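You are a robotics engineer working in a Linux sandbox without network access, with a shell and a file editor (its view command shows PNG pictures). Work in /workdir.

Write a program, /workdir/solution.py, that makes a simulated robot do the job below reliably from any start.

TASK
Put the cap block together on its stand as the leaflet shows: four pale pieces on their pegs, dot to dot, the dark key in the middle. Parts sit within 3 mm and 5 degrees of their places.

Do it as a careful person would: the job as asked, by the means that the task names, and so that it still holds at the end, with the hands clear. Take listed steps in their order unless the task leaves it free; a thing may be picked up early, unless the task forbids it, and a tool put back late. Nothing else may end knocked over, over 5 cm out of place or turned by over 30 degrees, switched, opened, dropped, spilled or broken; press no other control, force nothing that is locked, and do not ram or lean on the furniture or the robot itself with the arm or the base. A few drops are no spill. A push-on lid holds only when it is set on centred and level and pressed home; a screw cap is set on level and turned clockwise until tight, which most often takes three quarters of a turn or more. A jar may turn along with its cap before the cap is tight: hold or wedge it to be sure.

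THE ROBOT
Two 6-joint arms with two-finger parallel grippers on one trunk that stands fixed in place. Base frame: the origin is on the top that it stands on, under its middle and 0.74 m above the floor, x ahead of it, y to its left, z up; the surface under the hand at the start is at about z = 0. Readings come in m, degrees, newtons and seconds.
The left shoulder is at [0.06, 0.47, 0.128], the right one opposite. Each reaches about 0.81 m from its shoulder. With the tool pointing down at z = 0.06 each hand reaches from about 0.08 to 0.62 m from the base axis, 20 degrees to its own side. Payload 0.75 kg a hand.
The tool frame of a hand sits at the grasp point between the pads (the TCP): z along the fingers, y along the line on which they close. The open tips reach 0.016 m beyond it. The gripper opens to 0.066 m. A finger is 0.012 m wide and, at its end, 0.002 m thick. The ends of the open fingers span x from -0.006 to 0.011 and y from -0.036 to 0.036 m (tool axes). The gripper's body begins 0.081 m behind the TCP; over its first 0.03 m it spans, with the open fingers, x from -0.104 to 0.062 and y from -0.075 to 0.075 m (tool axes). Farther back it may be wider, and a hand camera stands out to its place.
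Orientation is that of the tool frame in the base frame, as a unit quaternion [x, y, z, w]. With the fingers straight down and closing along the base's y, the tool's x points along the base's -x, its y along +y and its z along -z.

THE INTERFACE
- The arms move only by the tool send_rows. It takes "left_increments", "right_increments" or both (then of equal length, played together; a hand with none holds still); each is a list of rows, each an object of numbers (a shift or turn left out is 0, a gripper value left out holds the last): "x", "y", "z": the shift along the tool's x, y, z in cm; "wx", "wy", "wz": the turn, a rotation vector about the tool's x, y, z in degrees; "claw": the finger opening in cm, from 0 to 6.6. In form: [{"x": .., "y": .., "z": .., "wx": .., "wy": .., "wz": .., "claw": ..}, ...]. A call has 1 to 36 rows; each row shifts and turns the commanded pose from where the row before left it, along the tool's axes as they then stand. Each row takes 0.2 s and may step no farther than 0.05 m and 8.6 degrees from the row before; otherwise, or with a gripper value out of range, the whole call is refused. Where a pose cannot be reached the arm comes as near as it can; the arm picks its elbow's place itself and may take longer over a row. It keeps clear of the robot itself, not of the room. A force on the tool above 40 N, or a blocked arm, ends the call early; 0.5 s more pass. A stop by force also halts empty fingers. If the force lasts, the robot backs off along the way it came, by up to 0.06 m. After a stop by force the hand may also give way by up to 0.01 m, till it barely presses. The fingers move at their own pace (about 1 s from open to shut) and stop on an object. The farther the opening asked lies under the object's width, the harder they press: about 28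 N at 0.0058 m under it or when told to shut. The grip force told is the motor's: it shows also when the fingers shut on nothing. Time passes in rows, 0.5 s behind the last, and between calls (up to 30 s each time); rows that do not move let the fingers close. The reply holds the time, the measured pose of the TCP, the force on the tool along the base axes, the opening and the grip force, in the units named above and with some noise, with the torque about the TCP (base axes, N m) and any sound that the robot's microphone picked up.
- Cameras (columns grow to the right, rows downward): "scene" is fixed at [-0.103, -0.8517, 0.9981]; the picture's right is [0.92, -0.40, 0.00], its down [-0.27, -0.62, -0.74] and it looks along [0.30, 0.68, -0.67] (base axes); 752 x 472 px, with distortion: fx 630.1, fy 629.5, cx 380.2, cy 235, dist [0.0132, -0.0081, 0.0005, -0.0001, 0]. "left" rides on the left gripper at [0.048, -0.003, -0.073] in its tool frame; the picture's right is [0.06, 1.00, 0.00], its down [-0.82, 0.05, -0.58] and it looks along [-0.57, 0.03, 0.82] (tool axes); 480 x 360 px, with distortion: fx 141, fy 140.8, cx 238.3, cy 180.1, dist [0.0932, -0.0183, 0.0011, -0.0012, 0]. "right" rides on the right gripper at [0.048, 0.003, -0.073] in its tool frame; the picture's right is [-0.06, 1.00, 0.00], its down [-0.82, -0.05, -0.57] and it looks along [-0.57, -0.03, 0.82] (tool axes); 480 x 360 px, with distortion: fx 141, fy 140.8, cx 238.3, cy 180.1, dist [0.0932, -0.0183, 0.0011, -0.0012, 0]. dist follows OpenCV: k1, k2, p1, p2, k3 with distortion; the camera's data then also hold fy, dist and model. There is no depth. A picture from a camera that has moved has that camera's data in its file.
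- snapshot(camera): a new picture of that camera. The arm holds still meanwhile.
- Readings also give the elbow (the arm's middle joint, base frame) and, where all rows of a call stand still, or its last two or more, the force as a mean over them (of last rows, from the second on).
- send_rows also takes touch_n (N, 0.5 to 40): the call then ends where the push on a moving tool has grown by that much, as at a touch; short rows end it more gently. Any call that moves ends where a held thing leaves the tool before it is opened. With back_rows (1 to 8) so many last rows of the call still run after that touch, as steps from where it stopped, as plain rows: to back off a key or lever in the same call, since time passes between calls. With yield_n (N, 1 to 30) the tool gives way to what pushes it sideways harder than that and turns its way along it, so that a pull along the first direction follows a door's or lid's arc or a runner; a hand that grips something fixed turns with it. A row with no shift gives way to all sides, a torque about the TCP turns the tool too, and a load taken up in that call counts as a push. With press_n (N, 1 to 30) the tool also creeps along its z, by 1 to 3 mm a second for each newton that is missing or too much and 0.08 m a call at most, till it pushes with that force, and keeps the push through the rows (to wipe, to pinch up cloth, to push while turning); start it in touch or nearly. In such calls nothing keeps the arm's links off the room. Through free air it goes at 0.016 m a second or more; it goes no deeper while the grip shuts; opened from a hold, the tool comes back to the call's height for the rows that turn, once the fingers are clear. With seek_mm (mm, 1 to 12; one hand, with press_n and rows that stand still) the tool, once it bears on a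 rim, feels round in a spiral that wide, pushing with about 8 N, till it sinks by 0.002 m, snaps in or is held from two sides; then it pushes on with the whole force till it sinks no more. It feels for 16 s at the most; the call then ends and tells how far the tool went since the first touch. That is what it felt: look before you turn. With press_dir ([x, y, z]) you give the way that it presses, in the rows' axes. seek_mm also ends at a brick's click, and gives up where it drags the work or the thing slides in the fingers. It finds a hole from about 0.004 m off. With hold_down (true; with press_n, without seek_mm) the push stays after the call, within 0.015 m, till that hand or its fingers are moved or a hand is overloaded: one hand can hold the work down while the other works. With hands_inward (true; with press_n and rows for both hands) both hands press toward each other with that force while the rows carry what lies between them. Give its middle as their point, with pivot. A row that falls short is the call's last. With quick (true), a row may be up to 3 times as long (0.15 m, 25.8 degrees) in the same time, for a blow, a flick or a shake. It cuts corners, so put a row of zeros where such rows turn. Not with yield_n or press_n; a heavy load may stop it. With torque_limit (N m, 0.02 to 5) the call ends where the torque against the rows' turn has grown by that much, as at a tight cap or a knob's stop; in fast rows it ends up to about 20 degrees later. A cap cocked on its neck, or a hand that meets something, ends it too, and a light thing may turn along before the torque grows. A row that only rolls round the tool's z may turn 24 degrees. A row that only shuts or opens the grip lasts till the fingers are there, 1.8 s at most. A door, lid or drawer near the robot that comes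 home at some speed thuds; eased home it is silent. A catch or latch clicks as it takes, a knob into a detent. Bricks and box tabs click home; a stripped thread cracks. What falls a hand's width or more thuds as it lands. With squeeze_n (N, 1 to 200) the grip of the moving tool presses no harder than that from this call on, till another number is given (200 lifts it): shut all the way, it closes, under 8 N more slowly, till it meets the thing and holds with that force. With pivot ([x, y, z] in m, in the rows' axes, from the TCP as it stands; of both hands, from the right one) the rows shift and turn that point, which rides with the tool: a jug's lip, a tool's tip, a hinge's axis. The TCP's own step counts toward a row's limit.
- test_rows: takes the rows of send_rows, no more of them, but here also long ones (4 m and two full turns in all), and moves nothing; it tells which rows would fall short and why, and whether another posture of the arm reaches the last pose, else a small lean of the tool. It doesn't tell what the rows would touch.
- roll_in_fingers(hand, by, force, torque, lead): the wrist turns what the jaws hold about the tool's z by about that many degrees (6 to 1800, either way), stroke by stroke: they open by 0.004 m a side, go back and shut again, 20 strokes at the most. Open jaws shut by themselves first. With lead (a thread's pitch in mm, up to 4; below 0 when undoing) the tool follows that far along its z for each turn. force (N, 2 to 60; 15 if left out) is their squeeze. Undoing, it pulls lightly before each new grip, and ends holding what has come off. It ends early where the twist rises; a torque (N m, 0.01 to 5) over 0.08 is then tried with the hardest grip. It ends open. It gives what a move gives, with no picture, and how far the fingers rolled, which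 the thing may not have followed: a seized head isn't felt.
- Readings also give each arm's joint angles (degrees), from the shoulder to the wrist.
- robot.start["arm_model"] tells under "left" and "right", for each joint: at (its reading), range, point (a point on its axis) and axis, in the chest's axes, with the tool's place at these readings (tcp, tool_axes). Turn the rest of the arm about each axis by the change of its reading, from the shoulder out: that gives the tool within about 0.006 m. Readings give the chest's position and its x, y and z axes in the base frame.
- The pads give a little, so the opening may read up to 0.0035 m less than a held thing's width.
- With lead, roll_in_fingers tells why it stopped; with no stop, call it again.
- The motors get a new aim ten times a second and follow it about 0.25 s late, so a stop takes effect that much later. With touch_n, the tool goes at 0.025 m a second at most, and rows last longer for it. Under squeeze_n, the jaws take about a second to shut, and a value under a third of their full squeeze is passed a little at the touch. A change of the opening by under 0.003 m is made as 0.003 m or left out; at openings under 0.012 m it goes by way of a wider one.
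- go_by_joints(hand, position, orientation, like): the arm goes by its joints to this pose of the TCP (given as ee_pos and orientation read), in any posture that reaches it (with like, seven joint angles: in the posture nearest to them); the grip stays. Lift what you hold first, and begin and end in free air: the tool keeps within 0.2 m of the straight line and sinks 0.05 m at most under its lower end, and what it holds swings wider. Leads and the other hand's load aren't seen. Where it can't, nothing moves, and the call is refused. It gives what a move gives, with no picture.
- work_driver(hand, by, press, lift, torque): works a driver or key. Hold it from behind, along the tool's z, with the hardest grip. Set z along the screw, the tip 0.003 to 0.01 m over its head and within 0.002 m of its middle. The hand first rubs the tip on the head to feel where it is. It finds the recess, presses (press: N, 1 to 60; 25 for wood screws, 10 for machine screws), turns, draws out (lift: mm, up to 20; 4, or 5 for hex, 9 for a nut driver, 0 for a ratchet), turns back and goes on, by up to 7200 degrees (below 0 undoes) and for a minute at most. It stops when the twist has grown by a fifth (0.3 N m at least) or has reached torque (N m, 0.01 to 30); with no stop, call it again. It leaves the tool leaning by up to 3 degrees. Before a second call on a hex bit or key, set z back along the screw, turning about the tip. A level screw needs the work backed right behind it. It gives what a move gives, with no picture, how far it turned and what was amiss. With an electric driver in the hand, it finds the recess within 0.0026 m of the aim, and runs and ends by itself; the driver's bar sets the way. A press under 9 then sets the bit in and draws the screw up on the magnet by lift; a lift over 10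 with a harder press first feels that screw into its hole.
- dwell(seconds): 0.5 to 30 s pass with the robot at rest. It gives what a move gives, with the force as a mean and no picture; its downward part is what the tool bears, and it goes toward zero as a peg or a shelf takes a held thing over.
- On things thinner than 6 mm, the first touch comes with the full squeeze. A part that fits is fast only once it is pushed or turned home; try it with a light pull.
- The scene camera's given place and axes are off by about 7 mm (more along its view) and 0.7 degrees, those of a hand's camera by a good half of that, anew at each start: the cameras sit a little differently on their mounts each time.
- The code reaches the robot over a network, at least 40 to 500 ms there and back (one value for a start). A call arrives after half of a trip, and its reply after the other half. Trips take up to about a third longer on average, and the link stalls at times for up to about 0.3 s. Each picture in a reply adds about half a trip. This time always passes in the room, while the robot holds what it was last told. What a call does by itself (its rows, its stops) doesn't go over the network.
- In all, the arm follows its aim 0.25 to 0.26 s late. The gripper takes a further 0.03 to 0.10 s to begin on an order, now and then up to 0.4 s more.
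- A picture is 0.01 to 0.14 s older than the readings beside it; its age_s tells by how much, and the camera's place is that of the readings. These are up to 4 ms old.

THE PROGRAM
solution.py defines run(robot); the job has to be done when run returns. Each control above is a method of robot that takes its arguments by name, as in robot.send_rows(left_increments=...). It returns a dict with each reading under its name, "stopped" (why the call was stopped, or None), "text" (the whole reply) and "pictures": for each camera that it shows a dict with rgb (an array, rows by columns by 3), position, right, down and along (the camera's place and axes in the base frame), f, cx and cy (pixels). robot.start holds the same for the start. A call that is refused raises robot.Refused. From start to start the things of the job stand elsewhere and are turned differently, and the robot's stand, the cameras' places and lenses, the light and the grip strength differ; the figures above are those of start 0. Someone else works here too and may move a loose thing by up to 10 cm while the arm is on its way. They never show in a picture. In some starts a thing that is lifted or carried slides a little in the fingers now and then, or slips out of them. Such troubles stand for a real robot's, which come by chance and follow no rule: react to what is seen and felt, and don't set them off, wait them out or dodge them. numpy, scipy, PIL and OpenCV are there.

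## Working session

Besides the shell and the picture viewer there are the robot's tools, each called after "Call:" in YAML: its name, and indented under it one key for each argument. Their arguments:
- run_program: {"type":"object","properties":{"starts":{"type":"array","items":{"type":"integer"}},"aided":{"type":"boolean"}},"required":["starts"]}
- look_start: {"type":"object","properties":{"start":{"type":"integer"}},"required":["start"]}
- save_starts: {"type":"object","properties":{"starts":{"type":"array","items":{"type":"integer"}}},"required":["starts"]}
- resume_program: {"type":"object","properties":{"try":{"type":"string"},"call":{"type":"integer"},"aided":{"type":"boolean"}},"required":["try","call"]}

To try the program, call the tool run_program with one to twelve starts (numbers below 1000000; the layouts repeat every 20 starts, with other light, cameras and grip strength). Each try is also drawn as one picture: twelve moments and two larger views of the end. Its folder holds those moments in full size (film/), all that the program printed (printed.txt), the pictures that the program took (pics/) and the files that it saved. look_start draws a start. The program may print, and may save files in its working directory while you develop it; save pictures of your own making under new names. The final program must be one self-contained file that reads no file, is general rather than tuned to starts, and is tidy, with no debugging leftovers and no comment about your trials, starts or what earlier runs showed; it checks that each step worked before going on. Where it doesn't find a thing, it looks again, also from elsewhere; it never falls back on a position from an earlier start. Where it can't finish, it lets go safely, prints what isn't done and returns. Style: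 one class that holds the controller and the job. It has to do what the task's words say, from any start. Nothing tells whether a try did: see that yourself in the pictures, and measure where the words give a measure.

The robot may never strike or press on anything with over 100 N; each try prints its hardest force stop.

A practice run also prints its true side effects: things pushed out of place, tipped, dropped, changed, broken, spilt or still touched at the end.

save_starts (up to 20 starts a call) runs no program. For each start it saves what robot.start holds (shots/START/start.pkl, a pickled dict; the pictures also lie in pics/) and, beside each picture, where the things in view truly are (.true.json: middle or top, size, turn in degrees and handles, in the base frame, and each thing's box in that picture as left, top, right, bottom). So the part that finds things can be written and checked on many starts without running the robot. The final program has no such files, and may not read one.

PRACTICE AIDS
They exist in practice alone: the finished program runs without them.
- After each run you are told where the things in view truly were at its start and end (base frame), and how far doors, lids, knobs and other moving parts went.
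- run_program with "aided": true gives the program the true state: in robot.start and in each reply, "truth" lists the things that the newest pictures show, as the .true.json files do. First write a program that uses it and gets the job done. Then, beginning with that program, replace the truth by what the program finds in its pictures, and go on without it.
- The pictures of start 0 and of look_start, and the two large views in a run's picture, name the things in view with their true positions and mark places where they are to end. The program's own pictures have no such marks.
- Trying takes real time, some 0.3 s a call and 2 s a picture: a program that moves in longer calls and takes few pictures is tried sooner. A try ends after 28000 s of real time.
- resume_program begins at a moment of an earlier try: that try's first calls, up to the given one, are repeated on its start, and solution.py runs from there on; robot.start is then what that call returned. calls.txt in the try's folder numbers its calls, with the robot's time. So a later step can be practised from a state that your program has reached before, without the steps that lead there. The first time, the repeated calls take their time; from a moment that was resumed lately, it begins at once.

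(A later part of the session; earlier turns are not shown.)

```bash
            self.set_fingers(hand, plan.opening)
            if self.settle(hand, tools[0], 0.002) or gap(self.where(hand), tools[0])[0] < 0.004:
                self.drive(hand, [self.solve(hand, tool) for tool in tools[1:]], 0.003, touching=True)
            self.draw_back(hand, 0.07)
            self.set_fingers(hand, OPEN)
            self.doubted.add(name)
        return True

    def advance(self, name):
        """One move toward building a piece in. Pieces that the block would shut in are set aside first."""
        later = sorted(PIECES[PIECES.index(name) + 1:], key=lambda other: np.linalg.norm(self.in_block(other)))
        near = [other for other in later if not self.seated(other)
                and np.linalg.norm(self.middle(other) - self.middle("stand")) < 0.22]
        shut_in = (other for other in near
                   if not self.options(other, self.where(other), built=PIECES[:PIECES.index(other)]))
        if not (any(self.carry(other, aside=True) for other in shut_in) or self.carry(name) or self.nudge(name)
                or any(self.carry(other, aside=True) for other in self.random.permutation(later).tolist())):
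            raise RuntimeError(f"there is no way to take hold of the {name}")

    def press_key(self):
        """Presses the key home with the shut fingertips; tells whether it is felt to be flush."""
        stand, tips = self.where("stand"), finger_points(0)
        strokes = []
        for heading, lean in product(ring(1, 1, count=8), (0, 12, 24)):
            axis = np.cross(UP, heading)
            axes = turn(*lean * DEG * axis) @ np.c_[heading, axis, UP] @ DOWN
            lowest = axes @ tips[(tips @ axes[2]).argmin()]
            strokes.append([pose(axes, apply(stand, (0, 0, HEIGHT + 0.012)) - lowest)])
        plan = self.plan_stroke("key", stand, strokes, 0.0)
        if not (plan and self.come_down(plan.hand, "key", plan.tools[0], ())):
            return False
        self.set_fingers(plan.hand, 0)
        for depth in (0, 0.017, 0.024):
            self.slide_to(plan.hand, self.where("stand") @ shift(z=-depth) @ plan.tools[0], touching=depth > 0)
            height = apply(invert(self.where("stand")) @ self.where(plan.hand), tips)[:, 2].min() - HEIGHT
            if height < 0.0015:
                break
        self.draw_back(plan.hand, 0.04)
        self.set_fingers(plan.hand, OPEN)
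        if abs(height) > 0.0028:
            self.doubted.add("key")
        return "key" not in self.doubted

    def inspect(self):
        """Whether every piece is seen in its place."""
        unseen = set(PIECES)
        for hand, view in product(sorted(SIDE, key=lambda hand: hand != self.working), VIEWS):
            unseen -= self.look_at(hand, self.middle("stand") + 0.04 * UP, *view)
            if not unseen:
                break
        self.doubted |= unseen
        return all(map(self.seated, PIECES))

    def build(self):
        self.survey()
        for _ in range(MOVES):
            missing = [name for name in PIECES if name in self.doubted or name not in self.value]
            if missing:
                self.find(missing[0])
            elif not all(map(self.seated, PIECES)):
                self.advance(next(name for name in PIECES if not self.seated(name)))
            elif self.press_key() and self.inspect():
                return
        raise RuntimeError("the block doesn't come together")

    def withdraw(self):
        """Sets down whatever is still held, and parks the arm."""
        hand = self.working
        if hand and self.held(hand):
            name = self.held(hand)
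            self.set_on_table(hand, name, self.free_spots(name, self.middle(name)))
        if hand:
            self.park(hand)

    def run(self):
        for step in (self.build, self.withdraw):
            try:
                step()
            except (RuntimeError, self.robot.Refused) as trouble:
                print(f"Not done: {trouble}.")
        loose = [name for name in PIECES if name not in self.value or not self.seated(name)]
        print("Not in the block: " + ", ".join(loose) + "." if loose else "The cap block is together.")


def run(robot):
    CapBlockJob(robot).run()
EOF
PYTHONPATH=../dev python3 - <<'EOF'
from ed import F
with F('a_head.py') as f:
    f.rep('from itertools import product','from itertools import chain, islice, product')
    f.rep('''# Six filter states''','''# Ways for a hand to look at a point: distance (m), and the tool's lean, slant and roll (degrees).
VIEWS = ((0.25, 10, 0, 0), (0.22, 20, 25, 75), (0.22, 5, 0, 140), (0.22, 40, 0, 0), (0.22, 20, -25, -75),
         (0.22, 20, -25, 0), (0.22, 20, 25, 0), (0.22, 10, 0, -140), (0.25, 30, 0, 90), (0.25, 30, 0, -90))
MOVES = 50

# Six filter states''')
with F('/workdir/dev/dbg.py') as f:
    f.rep("_wrap('plan', _plan);","_wrap('plan_carry', _plan);")
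    f.rep("def _plan(self, r, name):","def _plan(self, r, name, aside):")
    f.rep("print('PLAN', name,","print('PLAN', name, 'ASIDE' if aside else '',")
    f.rep("_wrap('pick', lambda s, r, n, p: print('PICK', n, r))","_wrap('pick', lambda s, r, h, n, g: print('PICK', n, r))")
    f.rep("_wrap('press_key', lambda s, r, h: print('PRESSKEY', _rel(s, 'key')))","_wrap('press_key', lambda s, r: print('PRESSKEY', r))\n_wrap('inspect', lambda s, r: print('INSPECT', r))\n_wrap('plan_push', lambda s, r, n: print('PLANPUSH', n, r and (r.hand, (s.where(n)@r.tools[0])[:3,3]*1000, (s.where(n)@r.tools[-1])[:3,3]*1000)))\n_wrap('nudge', pre=lambda s, n: print('NUDGE', n, s.middle(n)*1000, s.where(n)[2,:3]))")
    f.rep("def _drive(self, r, hand, stops, stride=0.025, touching=False):","def _drive(self, r, hand, stops, stride=0.02, touching=False):")
    f.rep("print('  found', name, self.middle(name)*1000, turn_vector(self.where(name))/DEG)","print('  found', name, self.middle(name)*1000, turn_vector(self.where(name))/DEG, 'up', self.where(name)[2,:3], self.parent[name], 'free' if self.covariance[SLOT[name],SLOT[name]][0,0] > 1e-6 else '')")
    f.rep("_wrap('route', lambda s, r, *a: r is None and print('  NO ROUTE'))","_wrap('route', lambda s, r, h, e: print('  NO ROUTE' if r is None else f'  route {len(r)} top {max(s.tool_at(h, j)[2, 3] for j in r):.3f}', f'cpu {time.process_time()-s._t:.1f}'), pre=lambda s, *a: setattr(s, '_t', time.process_time()))")
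    f.rep("self._pre['doubted_after'] = set(self.doubted);","self._pre['doubted_after'] = set(self.doubted); self._pre['leaflet'] = self.leaflet;")
    f.rep("sorted(k[:2] for k in r),","sorted(k[:2] for k in r), ('DOUBT', self.doubted) if self.doubted else '',")
    f.rep("def _fitw(self, r, view, names, tries):","def _fitw(self, r, view, names, tries):")
    f.rep("        if not l.startswith(('left', 'right', 'chest', 'time_s', 'stopped')):","        if not l.startswith(('left', 'right', 'chest', 'time_s', 'stopped', 'stops so far')):")
with F('/workdir/dev/off.py') as f:
    f.rep("job.robot.pic=picture(e)\n    return job","job.robot.pic=picture(e); job.leaflet=e.get('leaflet')\n    return job")
EOF
cd ../dev; export OMP_NUM_THREADS=1; cat > t15.py <<'EOF'
from off import *
# lying black side in 24, lying key in 22
R=load_run('009_start24')
for n in [k for k in R if k>186][:8]:
    job=job_at(R[n]); job.doubted={'black side'}; t=time.time(); c=job.observe(R[n]['camera'])
    print(n,c,job.doubted,job.middle('black side').round(3),job.where('black side')[2,:3].round(2),round(time.time()-t,1))
    if not job.doubted and 'keep' not in dir(): keep=job.belief(),dict(job.joints),job.reply
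job.restore(keep[0]); job.doubted=set(); job.joints=keep[1]
for nm in ('black side',):
    t=time.time(); p=job.plan_carry(nm,False); print('carry',p,time.time()-t)
    t=time.time(); p=job.plan_righting(nm,job.where(nm)); print('right',p and p.hand,time.time()-t)
    t=time.time(); p=job.plan_push(nm); print('push',p and (p.hand,(job.where(nm)@p.tools[0])[:3,3],(job.where(nm)@p.tools[-1])[:3,3]),time.time()-t)
R=load_run('009_start22'); job=job_at(R[195]); t=time.time(); c=job.observe('left'); print(c,job.doubted,time.time()-t)
for nm in ('black side','key'):
    print(nm,job.middle(nm),job.where(nm)[2,:3])
    t=time.time(); p=job.plan_carry(nm,False); print('carry',p and p.hand,time.time()-t)
    t=time.time(); p=job.plan_righting(nm,job.where(nm)); print('right',p and p.hand,time.time()-t)
    t=time.time(); p=job.plan_push(nm); print('push',p and (p.hand,(job.where(nm)@p.tools[0])[:3,3],(job.where(nm)@p.tools[-1])[:3,3]),time.time()-t)
# the failed route of 24
R=load_run('009_start24'); e=[e for e in R.values() if e['after'][1]['black side']=='left'][1]; job=job_at(e,True); job.doubted=set()
end=job.solve('left',job.tool_for('black side',job.where('stand')@shift(*STAGING['black side'])))
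t=time.time(); r=job.route('left',end); print(time.time()-t, end/DEG)
for j in r or []: T=job.tool_at('left',j); print(T[:3,3].round(3),T[:3,2].round(2))
EOF
python3 t15.py
```

```text
188 {'brow', 'key', 'stand', 'green side', 'nape'} {'black side'} [0.369 0.093 0.112] [0.04 0.07 1.  ] 4.8
190 {'nape', 'brow', 'key'} {'black side'} [0.369 0.093 0.112] [0.04 0.07 1.  ] 3.8
192 {'stand', 'black side', 'green side', 'nape', 'brow', 'key'} set() [0.338 0.143 0.026] [ 0.11  0.99 -0.05] 4.1
194 {'nape', 'key'} {'black side'} [0.37  0.092 0.112] [0.04 0.07 1.  ] 4.5
197 {'green side', 'nape', 'brow', 'stand'} {'black side'} [0.37  0.092 0.112] [0.04 0.07 1.  ] 4.8
200 {'black side', 'green side', 'key'} set() [0.337 0.142 0.027] [ 0.1   1.   -0.01] 3.0
203 {'nape', 'brow', 'stand'} {'black side'} [0.37  0.092 0.112] [0.04 0.07 1.  ] 4.1
205 {'nape', 'black side'} set() [0.339 0.152 0.018] [ 0.12  0.99 -0.11] 5.2
carry None 0.5786514282226562
right None 0.0009796619415283203
push None 0.9022397994995117
{'brow', 'key', 'green side', 'nape', 'black side'} set() 3.2910985946655273
black side [0.2512 0.3024 0.043 ] [-0. -0.  1.]
carry left 1.2355053424835205
right None 0.0004916191101074219
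push ('left', array([0.1342, 0.3024, 0.026 ]), array([0.1842, 0.3024, 0.026 ])) 0.4509913921356201
key [0.2689 0.2015 0.0222] [-0.9952 -0.      0.098 ]
carry None 0.0802316665649414
right None 0.0017015933990478516
push ('left', array([0.2091, 0.236 , 0.026 ]), array([0.2784, 0.196 , 0.026 ])) 0.20299124717712402
4.660611152648926 [  68.8963   47.0708   33.3381   -6.0088   96.2176 -110.8091]
```

```bash
cd /workdir; ls; wc -l src/*.py dev/*.py; cat build.sh; cat src/a_head.py
```

```text
build.sh
dev
pics
runs
shots
solution.py
src
src_v1
start0
v
   427 src/a_head.py
   345 src/b_vision.py
   316 src/c_motion.py
   332 src/d_job.py
    95 dev/ba.py
   109 dev/ba2.py
    74 dev/ba3.py
    65 dev/base.py
    70 dev/dbg.py
    29 dev/dots.py
    13 dev/ed.py
    40 dev/explore1.py
    52 dev/explore2.py
    27 dev/holes.py
    16 dev/k0.py
    36 dev/kin1.py
    23 dev/kin2.py
    11 dev/mont.py
    65 dev/off.py
    23 dev/pegs.py
    11 dev/pl.py
     7 dev/show.py
    11 dev/st.py
    12 dev/t1.py
    17 dev/t10.py
    11 dev/t11.py
    12 dev/t12.py
     7 dev/t13.py
    18 dev/t14.py
    23 dev/t15.py
     9 dev/t2.py
    13 dev/t3.py
    12 dev/t4.py
    20 dev/t5.py
    25 dev/t6.py
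    19 dev/t7.py
    13 dev/t8.py
     7 dev/t9.py
  2415 total
#!/bin/bash
cd /workdir
if [ "$1" = final ]; then cat src/[a-d]_*.py > solution.py; else cat src/[a-d]_*.py dev/dbg.py > solution.py; fi
python3 -c "import ast;ast.parse(open('/workdir/solution.py').read())" && wc -l solution.py
"""Puts the cap block together: brow, nape, both sides and then the key.

One Kalman filter holds the arms' calibration and the poses of the stand and the pieces. Every
picture corrects it, by matching the outlines of the known shapes. All pieces are described in
the frame of the finished block (origin in the middle of the stand's top, x toward the nape, y
toward the green dot), so a piece is home when its frame coincides with the stand's.
"""
import heapq
from collections import Counter
from functools import lru_cache
from itertools import chain, islice, product
from types import SimpleNamespace

import cv2
import numpy as np
from scipy.spatial import ConvexHull
from scipy.spatial.transform import Rotation

DEG = np.pi / 180
PIECES = ("brow", "nape", "green side", "black side", "key")
THINGS = ("stand",) + PIECES
SIDE = {"left": 1, "right": -1}

# The block and its stand (m).
HEIGHT = 0.08732
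HALF_WIDTH = 0.0246
SLOT_FOOT, SLOT_SLOPE = 0.0182, 0.0985
STAND_TOP = 0.05
PEG_TOP = 0.015
LEAFLET = np.array([(x, y, z) for x, z in ((0, 0), (0.134, 0.265), (0.193, 0)) for y in (-0.21, 0.21)])

# The directions in a piece's frame that can point down after it has fallen over.
FALLEN = {"brow": [(0, 1, 0), (0, -1, 0), (1, 0, SLOT_SLOPE), (-0.93, 0, 0.37)],
          "nape": [(0, 1, 0), (0, -1, 0), (-1, 0, SLOT_SLOPE), (0.88, 0, 0.47)],
          "green side": [(0, -1, 0), (0, 0.98, 0.18)],
          "black side": [(0, 1, 0), (0, -0.98, 0.18)],
          "key": [(0, 1, 0), (1, 0, -SLOT_SLOPE), (0.02, 0, 1)]}

# The arms.
JOINT_RANGE = DEG * np.array([[-170, 170], [-98, 66], [24, 172], [-170, 170], [8, 122], [-170, 170]])
UPPER_ARM, FOREARM, HAND_LENGTH = np.array([0.0596, 0, 0.3]), 0.3, 0.1997
OPEN, PUSH_OPENING = 0.066, 0.024
LATTICE = 0.02
UP = np.array([0.0, 0.0, 1.0])
DOWN = np.diag([-1.0, 1.0, -1.0])
SAG = DEG * np.array([0, -1.0, -0.45, 0, 0, 0])
FRICTION = DEG * np.array([0.13, 0.6, 0.38, 0.15, 0.15, 0.15])

# Where the fingers hold each piece, and where it waits before it is let down into its place.
GRIP_POINT = {"brow": (-0.055, 0, 0.047), "nape": (0.053, 0, 0.047), "green side": (0, 0.051, 0.05),
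              "black side": (0, -0.051, 0.05), "key": (0, 0, 0.08)}
STAGING = {"brow": (0, 0, 0.04), "nape": (0, 0, 0.04), "green side": (0, 0.022, 0.04),
           "black side": (0, -0.022, 0.04), "key": (0, 0, HEIGHT + 0.022)}

# Ways for a hand to look at a point: distance (m), and the tool's lean, slant and roll (degrees).
VIEWS = ((0.25, 10, 0, 0), (0.22, 20, 25, 75), (0.22, 5, 0, 140), (0.22, 40, 0, 0), (0.22, 20, -25, -75),
         (0.22, 20, -25, 0), (0.22, 20, 25, 0), (0.22, 10, 0, -140), (0.25, 30, 0, 90), (0.25, 30, 0, -90))
MOVES = 50

# Six filter states belong to each of these: a hand's joint offsets, or a frame's turn and shift.
STATES = ([hand + part for hand in SIDE for part in ("", " base", " camera")]
          + ["scene camera"] + list(THINGS))
SLOT = {name: slice(6 * i, 6 * i + 6) for i, name in enumerate(STATES)}


def turn(x=0.0, y=0.0, z=0.0):
    return cv2.Rodrigues(np.array([x, y, z], float))[0]


def turn_vector(matrix):
    return Rotation.from_matrix(matrix[:3, :3]).as_rotvec()


def pose(rotation=np.eye(3), position=(0, 0, 0)):
    result = np.eye(4)
    result[:3, :3], result[:3, 3] = rotation, position
    return result


def shift(x=0.0, y=0.0, z=0.0):
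    return pose(position=(x, y, z))


def invert(frame):
    return pose(frame[:3, :3].T, -frame[:3, :3].T @ frame[:3, 3])


def apply(frame, points):
    return np.asarray(points) @ frame[:3, :3].T + frame[:3, 3]


def unit(vectors):
    return vectors / np.maximum(np.linalg.norm(vectors, axis=-1, keepdims=True), 1e-12)


def spread(degrees, millimetres):
    """Variances of a frame's turn and shift."""
    return np.diag(np.r_[np.ones(3) * degrees * DEG, np.ones(3) * millimetres / 1000] ** 2)


def on_table(degrees, millimetres):
    """Variances of a thing that can only turn and slide on the table."""
    return spread(np.array([0.02, 0.02, degrees]), np.array([millimetres, millimetres, 0.1]))


def about(point, vector):
    """A turn about an axis through a point."""
    return pose(turn(*vector), point) @ shift(*-np.asarray(point))


def tilt(place):
    return np.arccos(np.clip(place[2, 2], -1, 1))


def arm_frames(hand, joints):
    """Tool pose at these joint angles, and the twist that each joint gives."""
    swivel = np.array([0.0, 0.0, -SIDE[hand]])
    hinge = np.array([0.0, 1.0, 0.0])
    links = ((0.06, 0.47 * SIDE[hand], 0.128), 0, UPPER_ARM, (0, 0, FOREARM), 0, 0)
    frame, twists = np.eye(4), []
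    for link, axis, angle in zip(links, (swivel, hinge, hinge, swivel, hinge, swivel), joints):
        frame = frame @ pose(turn(*axis * angle), link)
        axis = frame[:3, :3] @ axis
        twists.append(np.r_[axis, np.cross(frame[:3, 3], axis)])
    return frame @ shift(z=HAND_LENGTH), np.array(twists).T


def arm_joints(hand, tool):
    """Joint angles for a tool pose; out of reach, the elbow comes out straight."""
    wrist = apply(tool, (0, 0, -HAND_LENGTH)) - (0.06, 0.47 * SIDE[hand], 0.128)
    upper, crook = np.linalg.norm(UPPER_ARM), np.arctan2(UPPER_ARM[0], UPPER_ARM[2])
    bend = np.arccos(np.clip((wrist @ wrist - upper ** 2 - FOREARM ** 2) / (2 * upper * FOREARM), -1, 1))
    waist = np.arctan2(wrist[1], wrist[0])
    shoulder = (np.arctan2(np.hypot(*wrist[:2]), wrist[2]) - crook
                - np.arctan2(FOREARM * np.sin(bend), upper + FOREARM * np.cos(bend)))
    rest = (turn(z=waist) @ turn(y=shoulder + bend + crook)).T @ tool[:3, :3]
    sign = -SIDE[hand]
    return np.array([sign * waist, shoulder, bend + crook, sign * np.arctan2(rest[1, 2], rest[0, 2]),
                     np.arccos(np.clip(rest[2, 2], -1, 1)), sign * np.arctan2(rest[2, 1], -rest[2, 0])])


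def reachable(joints):
    return bool(np.all((joints > JOINT_RANGE[:, 0]) & (joints < JOINT_RANGE[:, 1])))


def gap(first, second):
    """Distance and angle between two poses."""
    return np.linalg.norm(first[:3, 3] - second[:3, 3]), np.linalg.norm(turn_vector(invert(first) @ second))


def sweep(first, second):
    """About how far the hand's outermost points move between two poses."""
    length, angle = gap(first, second)
    return max(length, 0.12 * angle)


def rows_between(start, end):
    """Rows that take the commanded pose from one place to the next within the step limits."""
    length, angle = gap(start, end)
    count = int(max(length / 0.045, angle / (8 * DEG))) + 1
    step = invert(start) @ end
    spin = turn_vector(step) / count
    return [dict(zip(("x", "y", "z", "wx", "wy", "wz"),
                     np.r_[100 * turn(*-spin * i) @ step[:3, 3] / count, spin / DEG].tolist()))
            for i in range(count)]


def finger_points(opening):
    """Points on both fingers, in the tool's frame."""
    return np.array([(0.002 + x * min(0.006 + 0.3 * back, 0.025), side * (opening / 2 + y * (0.003 + 0.36 * back)),
                      0.016 - back)
                     for back, x, y, side in product(np.linspace(0, 0.08, 9), (-1, 0, 1), (0, 1), (-1, 1))])


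def body_points():
    """Points on the gripper's rail, its two camera housings and the wrist, in the tool's frame."""
    rail = product((-0.027, 0, 0.027), np.linspace(-0.076, 0.076, 9), (-0.081, -0.125))
    front = product((0.045, 0.064), (-0.02, 0, 0.02), (-0.07, -0.1))
    back = product((-0.05, -0.08, -0.106), (-0.026, 0, 0.026), (-0.098, -0.14))
    return np.r_[list(rail), list(front), list(back), ring(0.05, 0.05, -0.17, 8), ring(0.05, 0.05, -0.22, 8)]


def cut(points, plane):
    """Corners of a convex body's part behind the plane (normal, offset)."""
    triangles = ConvexHull(points).simplices
    height = points @ plane[:3] + plane[3]
    a, b = triangles.ravel(), np.roll(triangles, 1, axis=1).ravel()
    a, b = a[height[a] * height[b] < 0], b[height[a] * height[b] < 0]
    share = (height[a] / (height[a] - height[b]))[:, None]
    points = np.r_[points[height <= 0], points[a] + share * (points[b] - points[a])]
    return points[ConvexHull(points).vertices]


def solid(corners, normals=np.empty((0, 3))):
    """Planes that enclose these points closely."""
    directions = [d for d in product((-1, -0.4, 0, 0.4, 1), repeat=3) if np.abs(d).max() == 1]
    normals = unit(np.r_[directions, normals])
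    return np.c_[normals, -(corners @ normals.T).max(0)]


def distance(planes, points):
    """Lower bound of each point's distance from a solid; negative inside."""
    return (points @ planes[:, :3].T + planes[:, 3]).max(-1)


def ring(a, b, z=0.0, count=32):
    angles = np.arange(count) * 2 * np.pi / count
    return np.c_[a * np.cos(angles), b * np.sin(angles), np.full(count, z)]


def dot(colour, centre, normal, radius):
    normal = unit(np.array(normal, float))
    across = np.linalg.svd(normal[None])[2][1:]
    return SimpleNamespace(colour=colour, centre=np.array(centre), normal=normal, radius=radius,
                           corners=centre + ring(radius, radius)[:, :2] @ across)


def make_grips(name):
    """Tool poses in a piece's frame, across its flat sides; each with a cost for being off its middle."""
    along = (0, 0.015, -0.015, 0.028, -0.028) if "side" in name else (0,) if name == "key" else (0, 0.012, -0.012)
    return [(shift(x, 0, z) @ pose(turn(y=lean * DEG) @ turn(z=flip) @ DOWN, GRIP_POINT[name]), 40 * abs(x) + 60 * z)
            for x, z, lean, flip in product(along, (0, 0.007) if "side" in name else (0,),
                                            (0, 7, -7, 14, -14, 22, -22, 30, -30, 38, -38, 46, -46), (0, np.pi))]


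def laid(shape, down):
    """Pose of a piece that rests on the table at the origin, with this direction of it pointing down."""
    down = unit(np.array(down, float))
    rotation = turn(*unit(np.cross(UP, down)) * np.arccos(-down[2]))
    return pose(rotation, np.r_[-(rotation @ shape.centre)[:2], -(shape.corners @ rotation[2]).min()])


def make_shapes():
    """The stand's top and the five pieces, which are cut from one dome."""
    level, angle = np.meshgrid(np.sin(np.linspace(0, np.pi / 2, 24)), np.arange(96) * np.pi / 48)
    radius = (1 - level ** 3.539) ** (1 / 2.566)
    dome = np.stack([0.09532 * radius * np.cos(angle) - 0.00612 * level - 0.00037 * level ** 2,
                     0.07797 * radius * np.sin(angle) * (1 + 0.0434 * np.cos(angle)),
                     HEIGHT * level], -1).reshape(-1, 3)
    strip = [(0, 1, 0, -HALF_WIDTH), (0, -1, 0, -HALF_WIDTH)]
    cuts = {"brow": strip + [(1, 0, SLOT_SLOPE, SLOT_FOOT)],
            "nape": strip + [(-1, 0, SLOT_SLOPE, SLOT_FOOT)],
            "green side": [(0, -1, 0, HALF_WIDTH)],
            "black side": [(0, 1, 0, HALF_WIDTH)],
            "key": strip + [(s, 0, -SLOT_SLOPE, 0.0003 - SLOT_FOOT) for s in (1, -1)]}
    dots = {"brow": [dot("red", (-0.0777, 0, 0.0709), (-0.62, 0, 0.79), 0.0064)],
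            "nape": [dot("blue", (0.0679, 0, 0.071), (0.57, 0, 0.82), 0.0064)],
            "green side": [dot("green", (-0.0053, 0.05925, 0.0712), (0, 0.67, 0.74), 0.0064)],
            "black side": [dot("black", (-0.0053, -0.05925, 0.0712), (0, -0.67, 0.74), 0.0064)],
            "key": []}
    joint_gaps = {"brow": (0, 0, 0), "nape": (0.001, 0, 0), "green side": (0.0005, 0.0006, 0),
                  "black side": (0.0005, -0.0006, 0), "key": (0.0005, 0, 0)}
    top = ring(0.10665, 0.08965, -0.0012)
    shapes = {"stand": SimpleNamespace(
        corners=top, centre=np.zeros(3), paint="grey", planes=solid(np.r_[top, top - (0, 0, 0.012)]),
        bulk=solid(np.r_[top, top - (0, 0, STAND_TOP), ring(0.085, 0.065, PEG_TOP)]), upright=shift(z=STAND_TOP),
        dots=[dot(colour, (x, y, 0.0), (0, 0, 1), 0.0045) for colour, x, y in
              (("red", -0.1016, 0), ("blue", 0.1016, 0), ("green", 0, 0.0847), ("black", 0, -0.0847))])}
    for name in PIECES:
        corners, planes = dome, np.array(cuts[name], float)
        for plane in planes:
            corners = cut(corners, plane)
        corners = corners + joint_gaps[name]
        for mark in dots[name]:
            mark.centre, mark.corners = mark.centre + joint_gaps[name], mark.corners + joint_gaps[name]
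        planes = solid(corners, planes[:, :3])
        low, high = corners.min(0), corners.max(0)
        grid = np.array(list(product(*(np.linspace(a, b, int((b - a) / 0.015) + 2) for a, b in zip(low, high)))))
        skin = np.r_[corners[np.unique((corners @ planes[:, :3].T).argmax(0))],
                     grid[np.abs(distance(planes, grid) + 0.002) < 0.003]]
        shape = shapes[name] = SimpleNamespace(
            corners=corners, centre=(low + high) / 2, planes=planes, skin=skin, dots=dots[name],
            paint="dark" if name == "key" else "pale", grips=make_grips(name))
        shape.upright, shape.fallen = laid(shape, -UP), [laid(shape, down) for down in FALLEN[name]]
    key = shapes["key"]
    key.mouth = key.corners[key.corners[:, 2] > 0.9 * HEIGHT] * (1.025, 1.04, 1)
    return shapes


def camera_pose(picture):
    u, _, vt = np.linalg.svd(np.array([picture["right"], picture["down"], picture["along"]], float).T)
    return pose(u @ vt, picture["position"])


def make_view(camera, picture):
    """A picture with its lens, balanced colours and a mask for each paint."""
    rgb = np.asarray(picture["rgb"], np.float32)
    smooth = cv2.GaussianBlur(rgb, (0, 0), 0.7) + 4
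    total = smooth.sum(2)
    lit = (total > 90) & (total < 700)
    smooth /= 3 * np.median(smooth[lit] / total[lit, None], axis=0)
    red, green, blue = cv2.split(smooth)
    warmth, hue = (red - blue) / (red + blue), (green - blue) / np.maximum(red - blue, 1)
    masks = {"pale": (warmth > 0.07) & (hue > 0.5) & (hue < 1.05) & (red > 45),
             "dark": (warmth > 0.14) & (hue > 0.05) & (hue <= 0.5) & (red > 20),
             "grey": (np.abs(warmth) < 0.09) & (green > 100),
             "white": (np.abs(warmth) < 0.09) & (green > 150)}
    lens = np.array([[picture["f"], 0, picture["cx"]], [0, picture.get("fy", picture["f"]), picture["cy"]],
                     [0, 0, 1]], float)
    return SimpleNamespace(camera=camera, rgb=rgb, balanced=smooth, lens=lens, f=lens[0, 0],
                           distortion=np.array(picture.get("dist", np.zeros(5)), float),
                           field=1.2 * np.hypot(*lens[:2, 2]) / lens[0, 0],
                           masks={paint: mask.astype(np.float32) for paint, mask in masks.items()},
                           covered=np.zeros(total.shape, np.float32))


def to_pixels(view, rays):
    """Pixels of rays given as (x / z, y / z); rays far outside the field are drawn in to its rim."""
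    rays = rays * np.minimum(1, view.field / np.maximum(np.linalg.norm(rays, axis=-1, keepdims=True), 1e-9))
    x, y = rays[..., 0], rays[..., 1]
    k1, k2, p1, p2, k3 = view.distortion
    r2 = x * x + y * y
    gain = 1 + r2 * (k1 + r2 * (k2 + r2 * k3))
    bent = np.stack([x * gain + 2 * p1 * x * y + p2 * (r2 + 2 * x * x),
                     y * gain + 2 * p2 * x * y + p1 * (r2 + 2 * y * y)], -1)
    return bent * np.diag(view.lens)[:2] + view.lens[:2, 2]


def to_ray(view, pixel):
    ray = cv2.undistortPoints(np.array([[pixel]], float), view.lens, view.distortion)
    return np.r_[ray.ravel(), 1]


def sample(image, pixels):
    pixels = pixels.astype(np.float32).reshape(len(pixels), -1, 2)
    return cv2.remap(image, pixels, None, cv2.INTER_LINEAR, borderMode=cv2.BORDER_REPLICATE)


def outline(view, corners):
    """Evenly spaced points on the outline of a convex body, given in the camera's frame."""
    corners = corners[corners[:, 2] > 0.01]
    if len(corners) < 3:
        return None
    rays = corners[:, :2] / corners[:, 2:]
    first = cv2.convexHull(rays.astype(np.float32), returnPoints=False)[:, 0]
    second = np.roll(first, -1)
    sides = rays[second] - rays[first]
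    ends = np.r_[0, np.cumsum(np.linalg.norm(sides, axis=1))]
    along = np.linspace(0, ends[-1], int(np.clip(ends[-1] * view.f / 3, 12, 400)), endpoint=False)
    side = np.searchsorted(ends, along, "right") - 1
    share = ((along - ends[side]) / np.maximum(np.diff(ends)[side], 1e-12))[:, None]
    a, b = corners[first[side]], corners[second[side]]
    near, far = (1 - share) / a[:, 2:], share / b[:, 2:]
    points = (a * near + b * far) / (near + far)
    rays, tangents = points[:, :2] / points[:, 2:], unit(sides[side])
    normals = tangents[:, ::-1] * (1, -1)
    pixels = to_pixels(view, rays)
    outward = unit(to_pixels(view, rays + 1e-4 * tangents) - pixels)[:, ::-1] * (1, -1)
    scale = ((to_pixels(view, rays + 1e-4 * normals) - pixels) * outward).sum(1) / 1e-4
    inside = ((pixels > 4) & (pixels < np.array(view.covered.shape[::-1]) - 5)).all(1)
    return SimpleNamespace(points=points, rays=rays, normals=normals, pixels=pixels, outward=outward,
                           scale=scale, inside=inside)


def find_edges(view, mask, pixels, outward, reach):
    """How far outward of each pixel the mask ends, and whether it does so within reach."""
    steps = np.arange(-reach - 3, reach + 3.01, 0.5)
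    sums = np.cumsum(sample(mask, pixels[:, None] + outward[:, None] * steps[:, None]), axis=1)
    sums = np.pad(sums, ((0, 0), (1, 0)))
    at = np.arange(6, len(steps) - 6)
    drop = (sums[:, at] - sums[:, at - 6] - sums[:, at + 7] + sums[:, at + 1]) / 6
    best = (drop - 0.25 * np.abs(steps[at]) / reach).argmax(1)
    offsets, found = steps[at][best], drop[np.arange(len(best)), best] > 0.5
    if reach <= 4:
        steps = np.arange(-3.5, 3.51, 0.25)
        for _ in range(2):
            colours = sample(view.rgb, pixels[:, None] + outward[:, None] * (offsets[:, None] + steps)[..., None])
            contrast = colours[:, 2:7].mean(1) - colours[:, -7:-2].mean(1)
            slope = ((colours[:, 3:-5] - colours[:, 5:-3]) * contrast[:, None]).sum(2)
            slope = np.maximum(slope - 0.3 * slope.max(1, keepdims=True), 0)
            offsets = offsets + slope @ steps[4:-4] / (slope.sum(1) + 1e-9)
        found &= np.linalg.norm(contrast, axis=1) > 20
    return offsets, found


def entry_depth(planes, eye, points, margin):
    """Where the rays from the eye enter a solid, in units of each point's distance; inf if they miss."""
    height = planes[:, :3] @ eye + planes[:, 3] - margin
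    rate = (points - eye) @ planes[:, :3].T
    depth = -height / np.where(rate == 0, 1e-12, rate)
    enter, leave = np.where(rate < 0, depth, -np.inf).max(1), np.where(rate >= 0, depth, np.inf).min(1)
    return np.where((enter < leave) & (leave > 0), enter, np.inf)


def find_leaflet(view, camera):
    """The leaflet's pose: where its face has a white border, pale drawings inside and the table round its foot."""
    def on_face(points):
        return np.array([LEAFLET[2] * (up, 0, up) + (0, y, 0) for y, up in points])

    across, ends = np.linspace(-0.2, 0.2, 9), (-0.2, 0.2)
    terms = ((on_face([*product(across, [0.02]), *product(ends, (0.1, 0.2, 0.3, 0.5))]), "white", 1),
             (on_face(product(across[1:-1], (0.15, 0.25, 0.6))), "pale", 1),
             (np.array([*product([-0.012], across, [0]), *product((0, 0.02, 0.04), (-0.225, 0.225), [0])]), "white", -1))
    spots = np.array(list(product(np.arange(0.3, 0.75, 0.006), np.arange(-0.35, 0.35, 0.012), [0])))
    found = []
    for yaw in np.arange(-21, 22, 3) * DEG:
        score = 0
        for points, paint, weight in terms:
            local = apply(invert(camera), spots[:, None] + points @ turn(z=yaw).T)
            score += weight * sample(view.masks[paint], to_pixels(view, local[..., :2] / local[..., 2:])).mean(1)
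        found.append((score.max(), yaw, score.argmax()))
    score, yaw, index = max(found)
    return pose(turn(z=yaw), spots[index]) if score > 0.4 else None


def colour_name(rgb):
    red, green, blue = rgb
    if red > 1.6 * green:
        return "red"
    if blue > 1.15 * red and blue > 1.1 * green:
        return "blue"
    if green > 1.08 * red:
        return "green"
    return "black" if red < 90 else None


def slide(image, polygon):
    """Best match of a filled polygon near its place in a padded mask: score and shift in pixels."""
    corner = np.floor(polygon.min(0)).astype(int) - 4
    size = np.ceil(polygon.max(0)).astype(int) + 5 - corner
    inner = cv2.fillPoly(np.zeros(size[::-1], np.float32), [np.int32(np.round(polygon - corner))], 1)
    rim = cv2.dilate(inner, np.ones((7, 7))) - inner
    play = size // 3
    area = cv2.warpAffine(image, np.c_[np.eye(2), play - corner], tuple(int(v) for v in size + 2 * play),
                          flags=cv2.INTER_NEAREST, borderValue=0.5)
    _, score, _, at = cv2.minMaxLoc(cv2.matchTemplate(area, inner / inner.sum() - rim / rim.sum(), cv2.TM_CCORR))
    return score, np.array(at) - play
```

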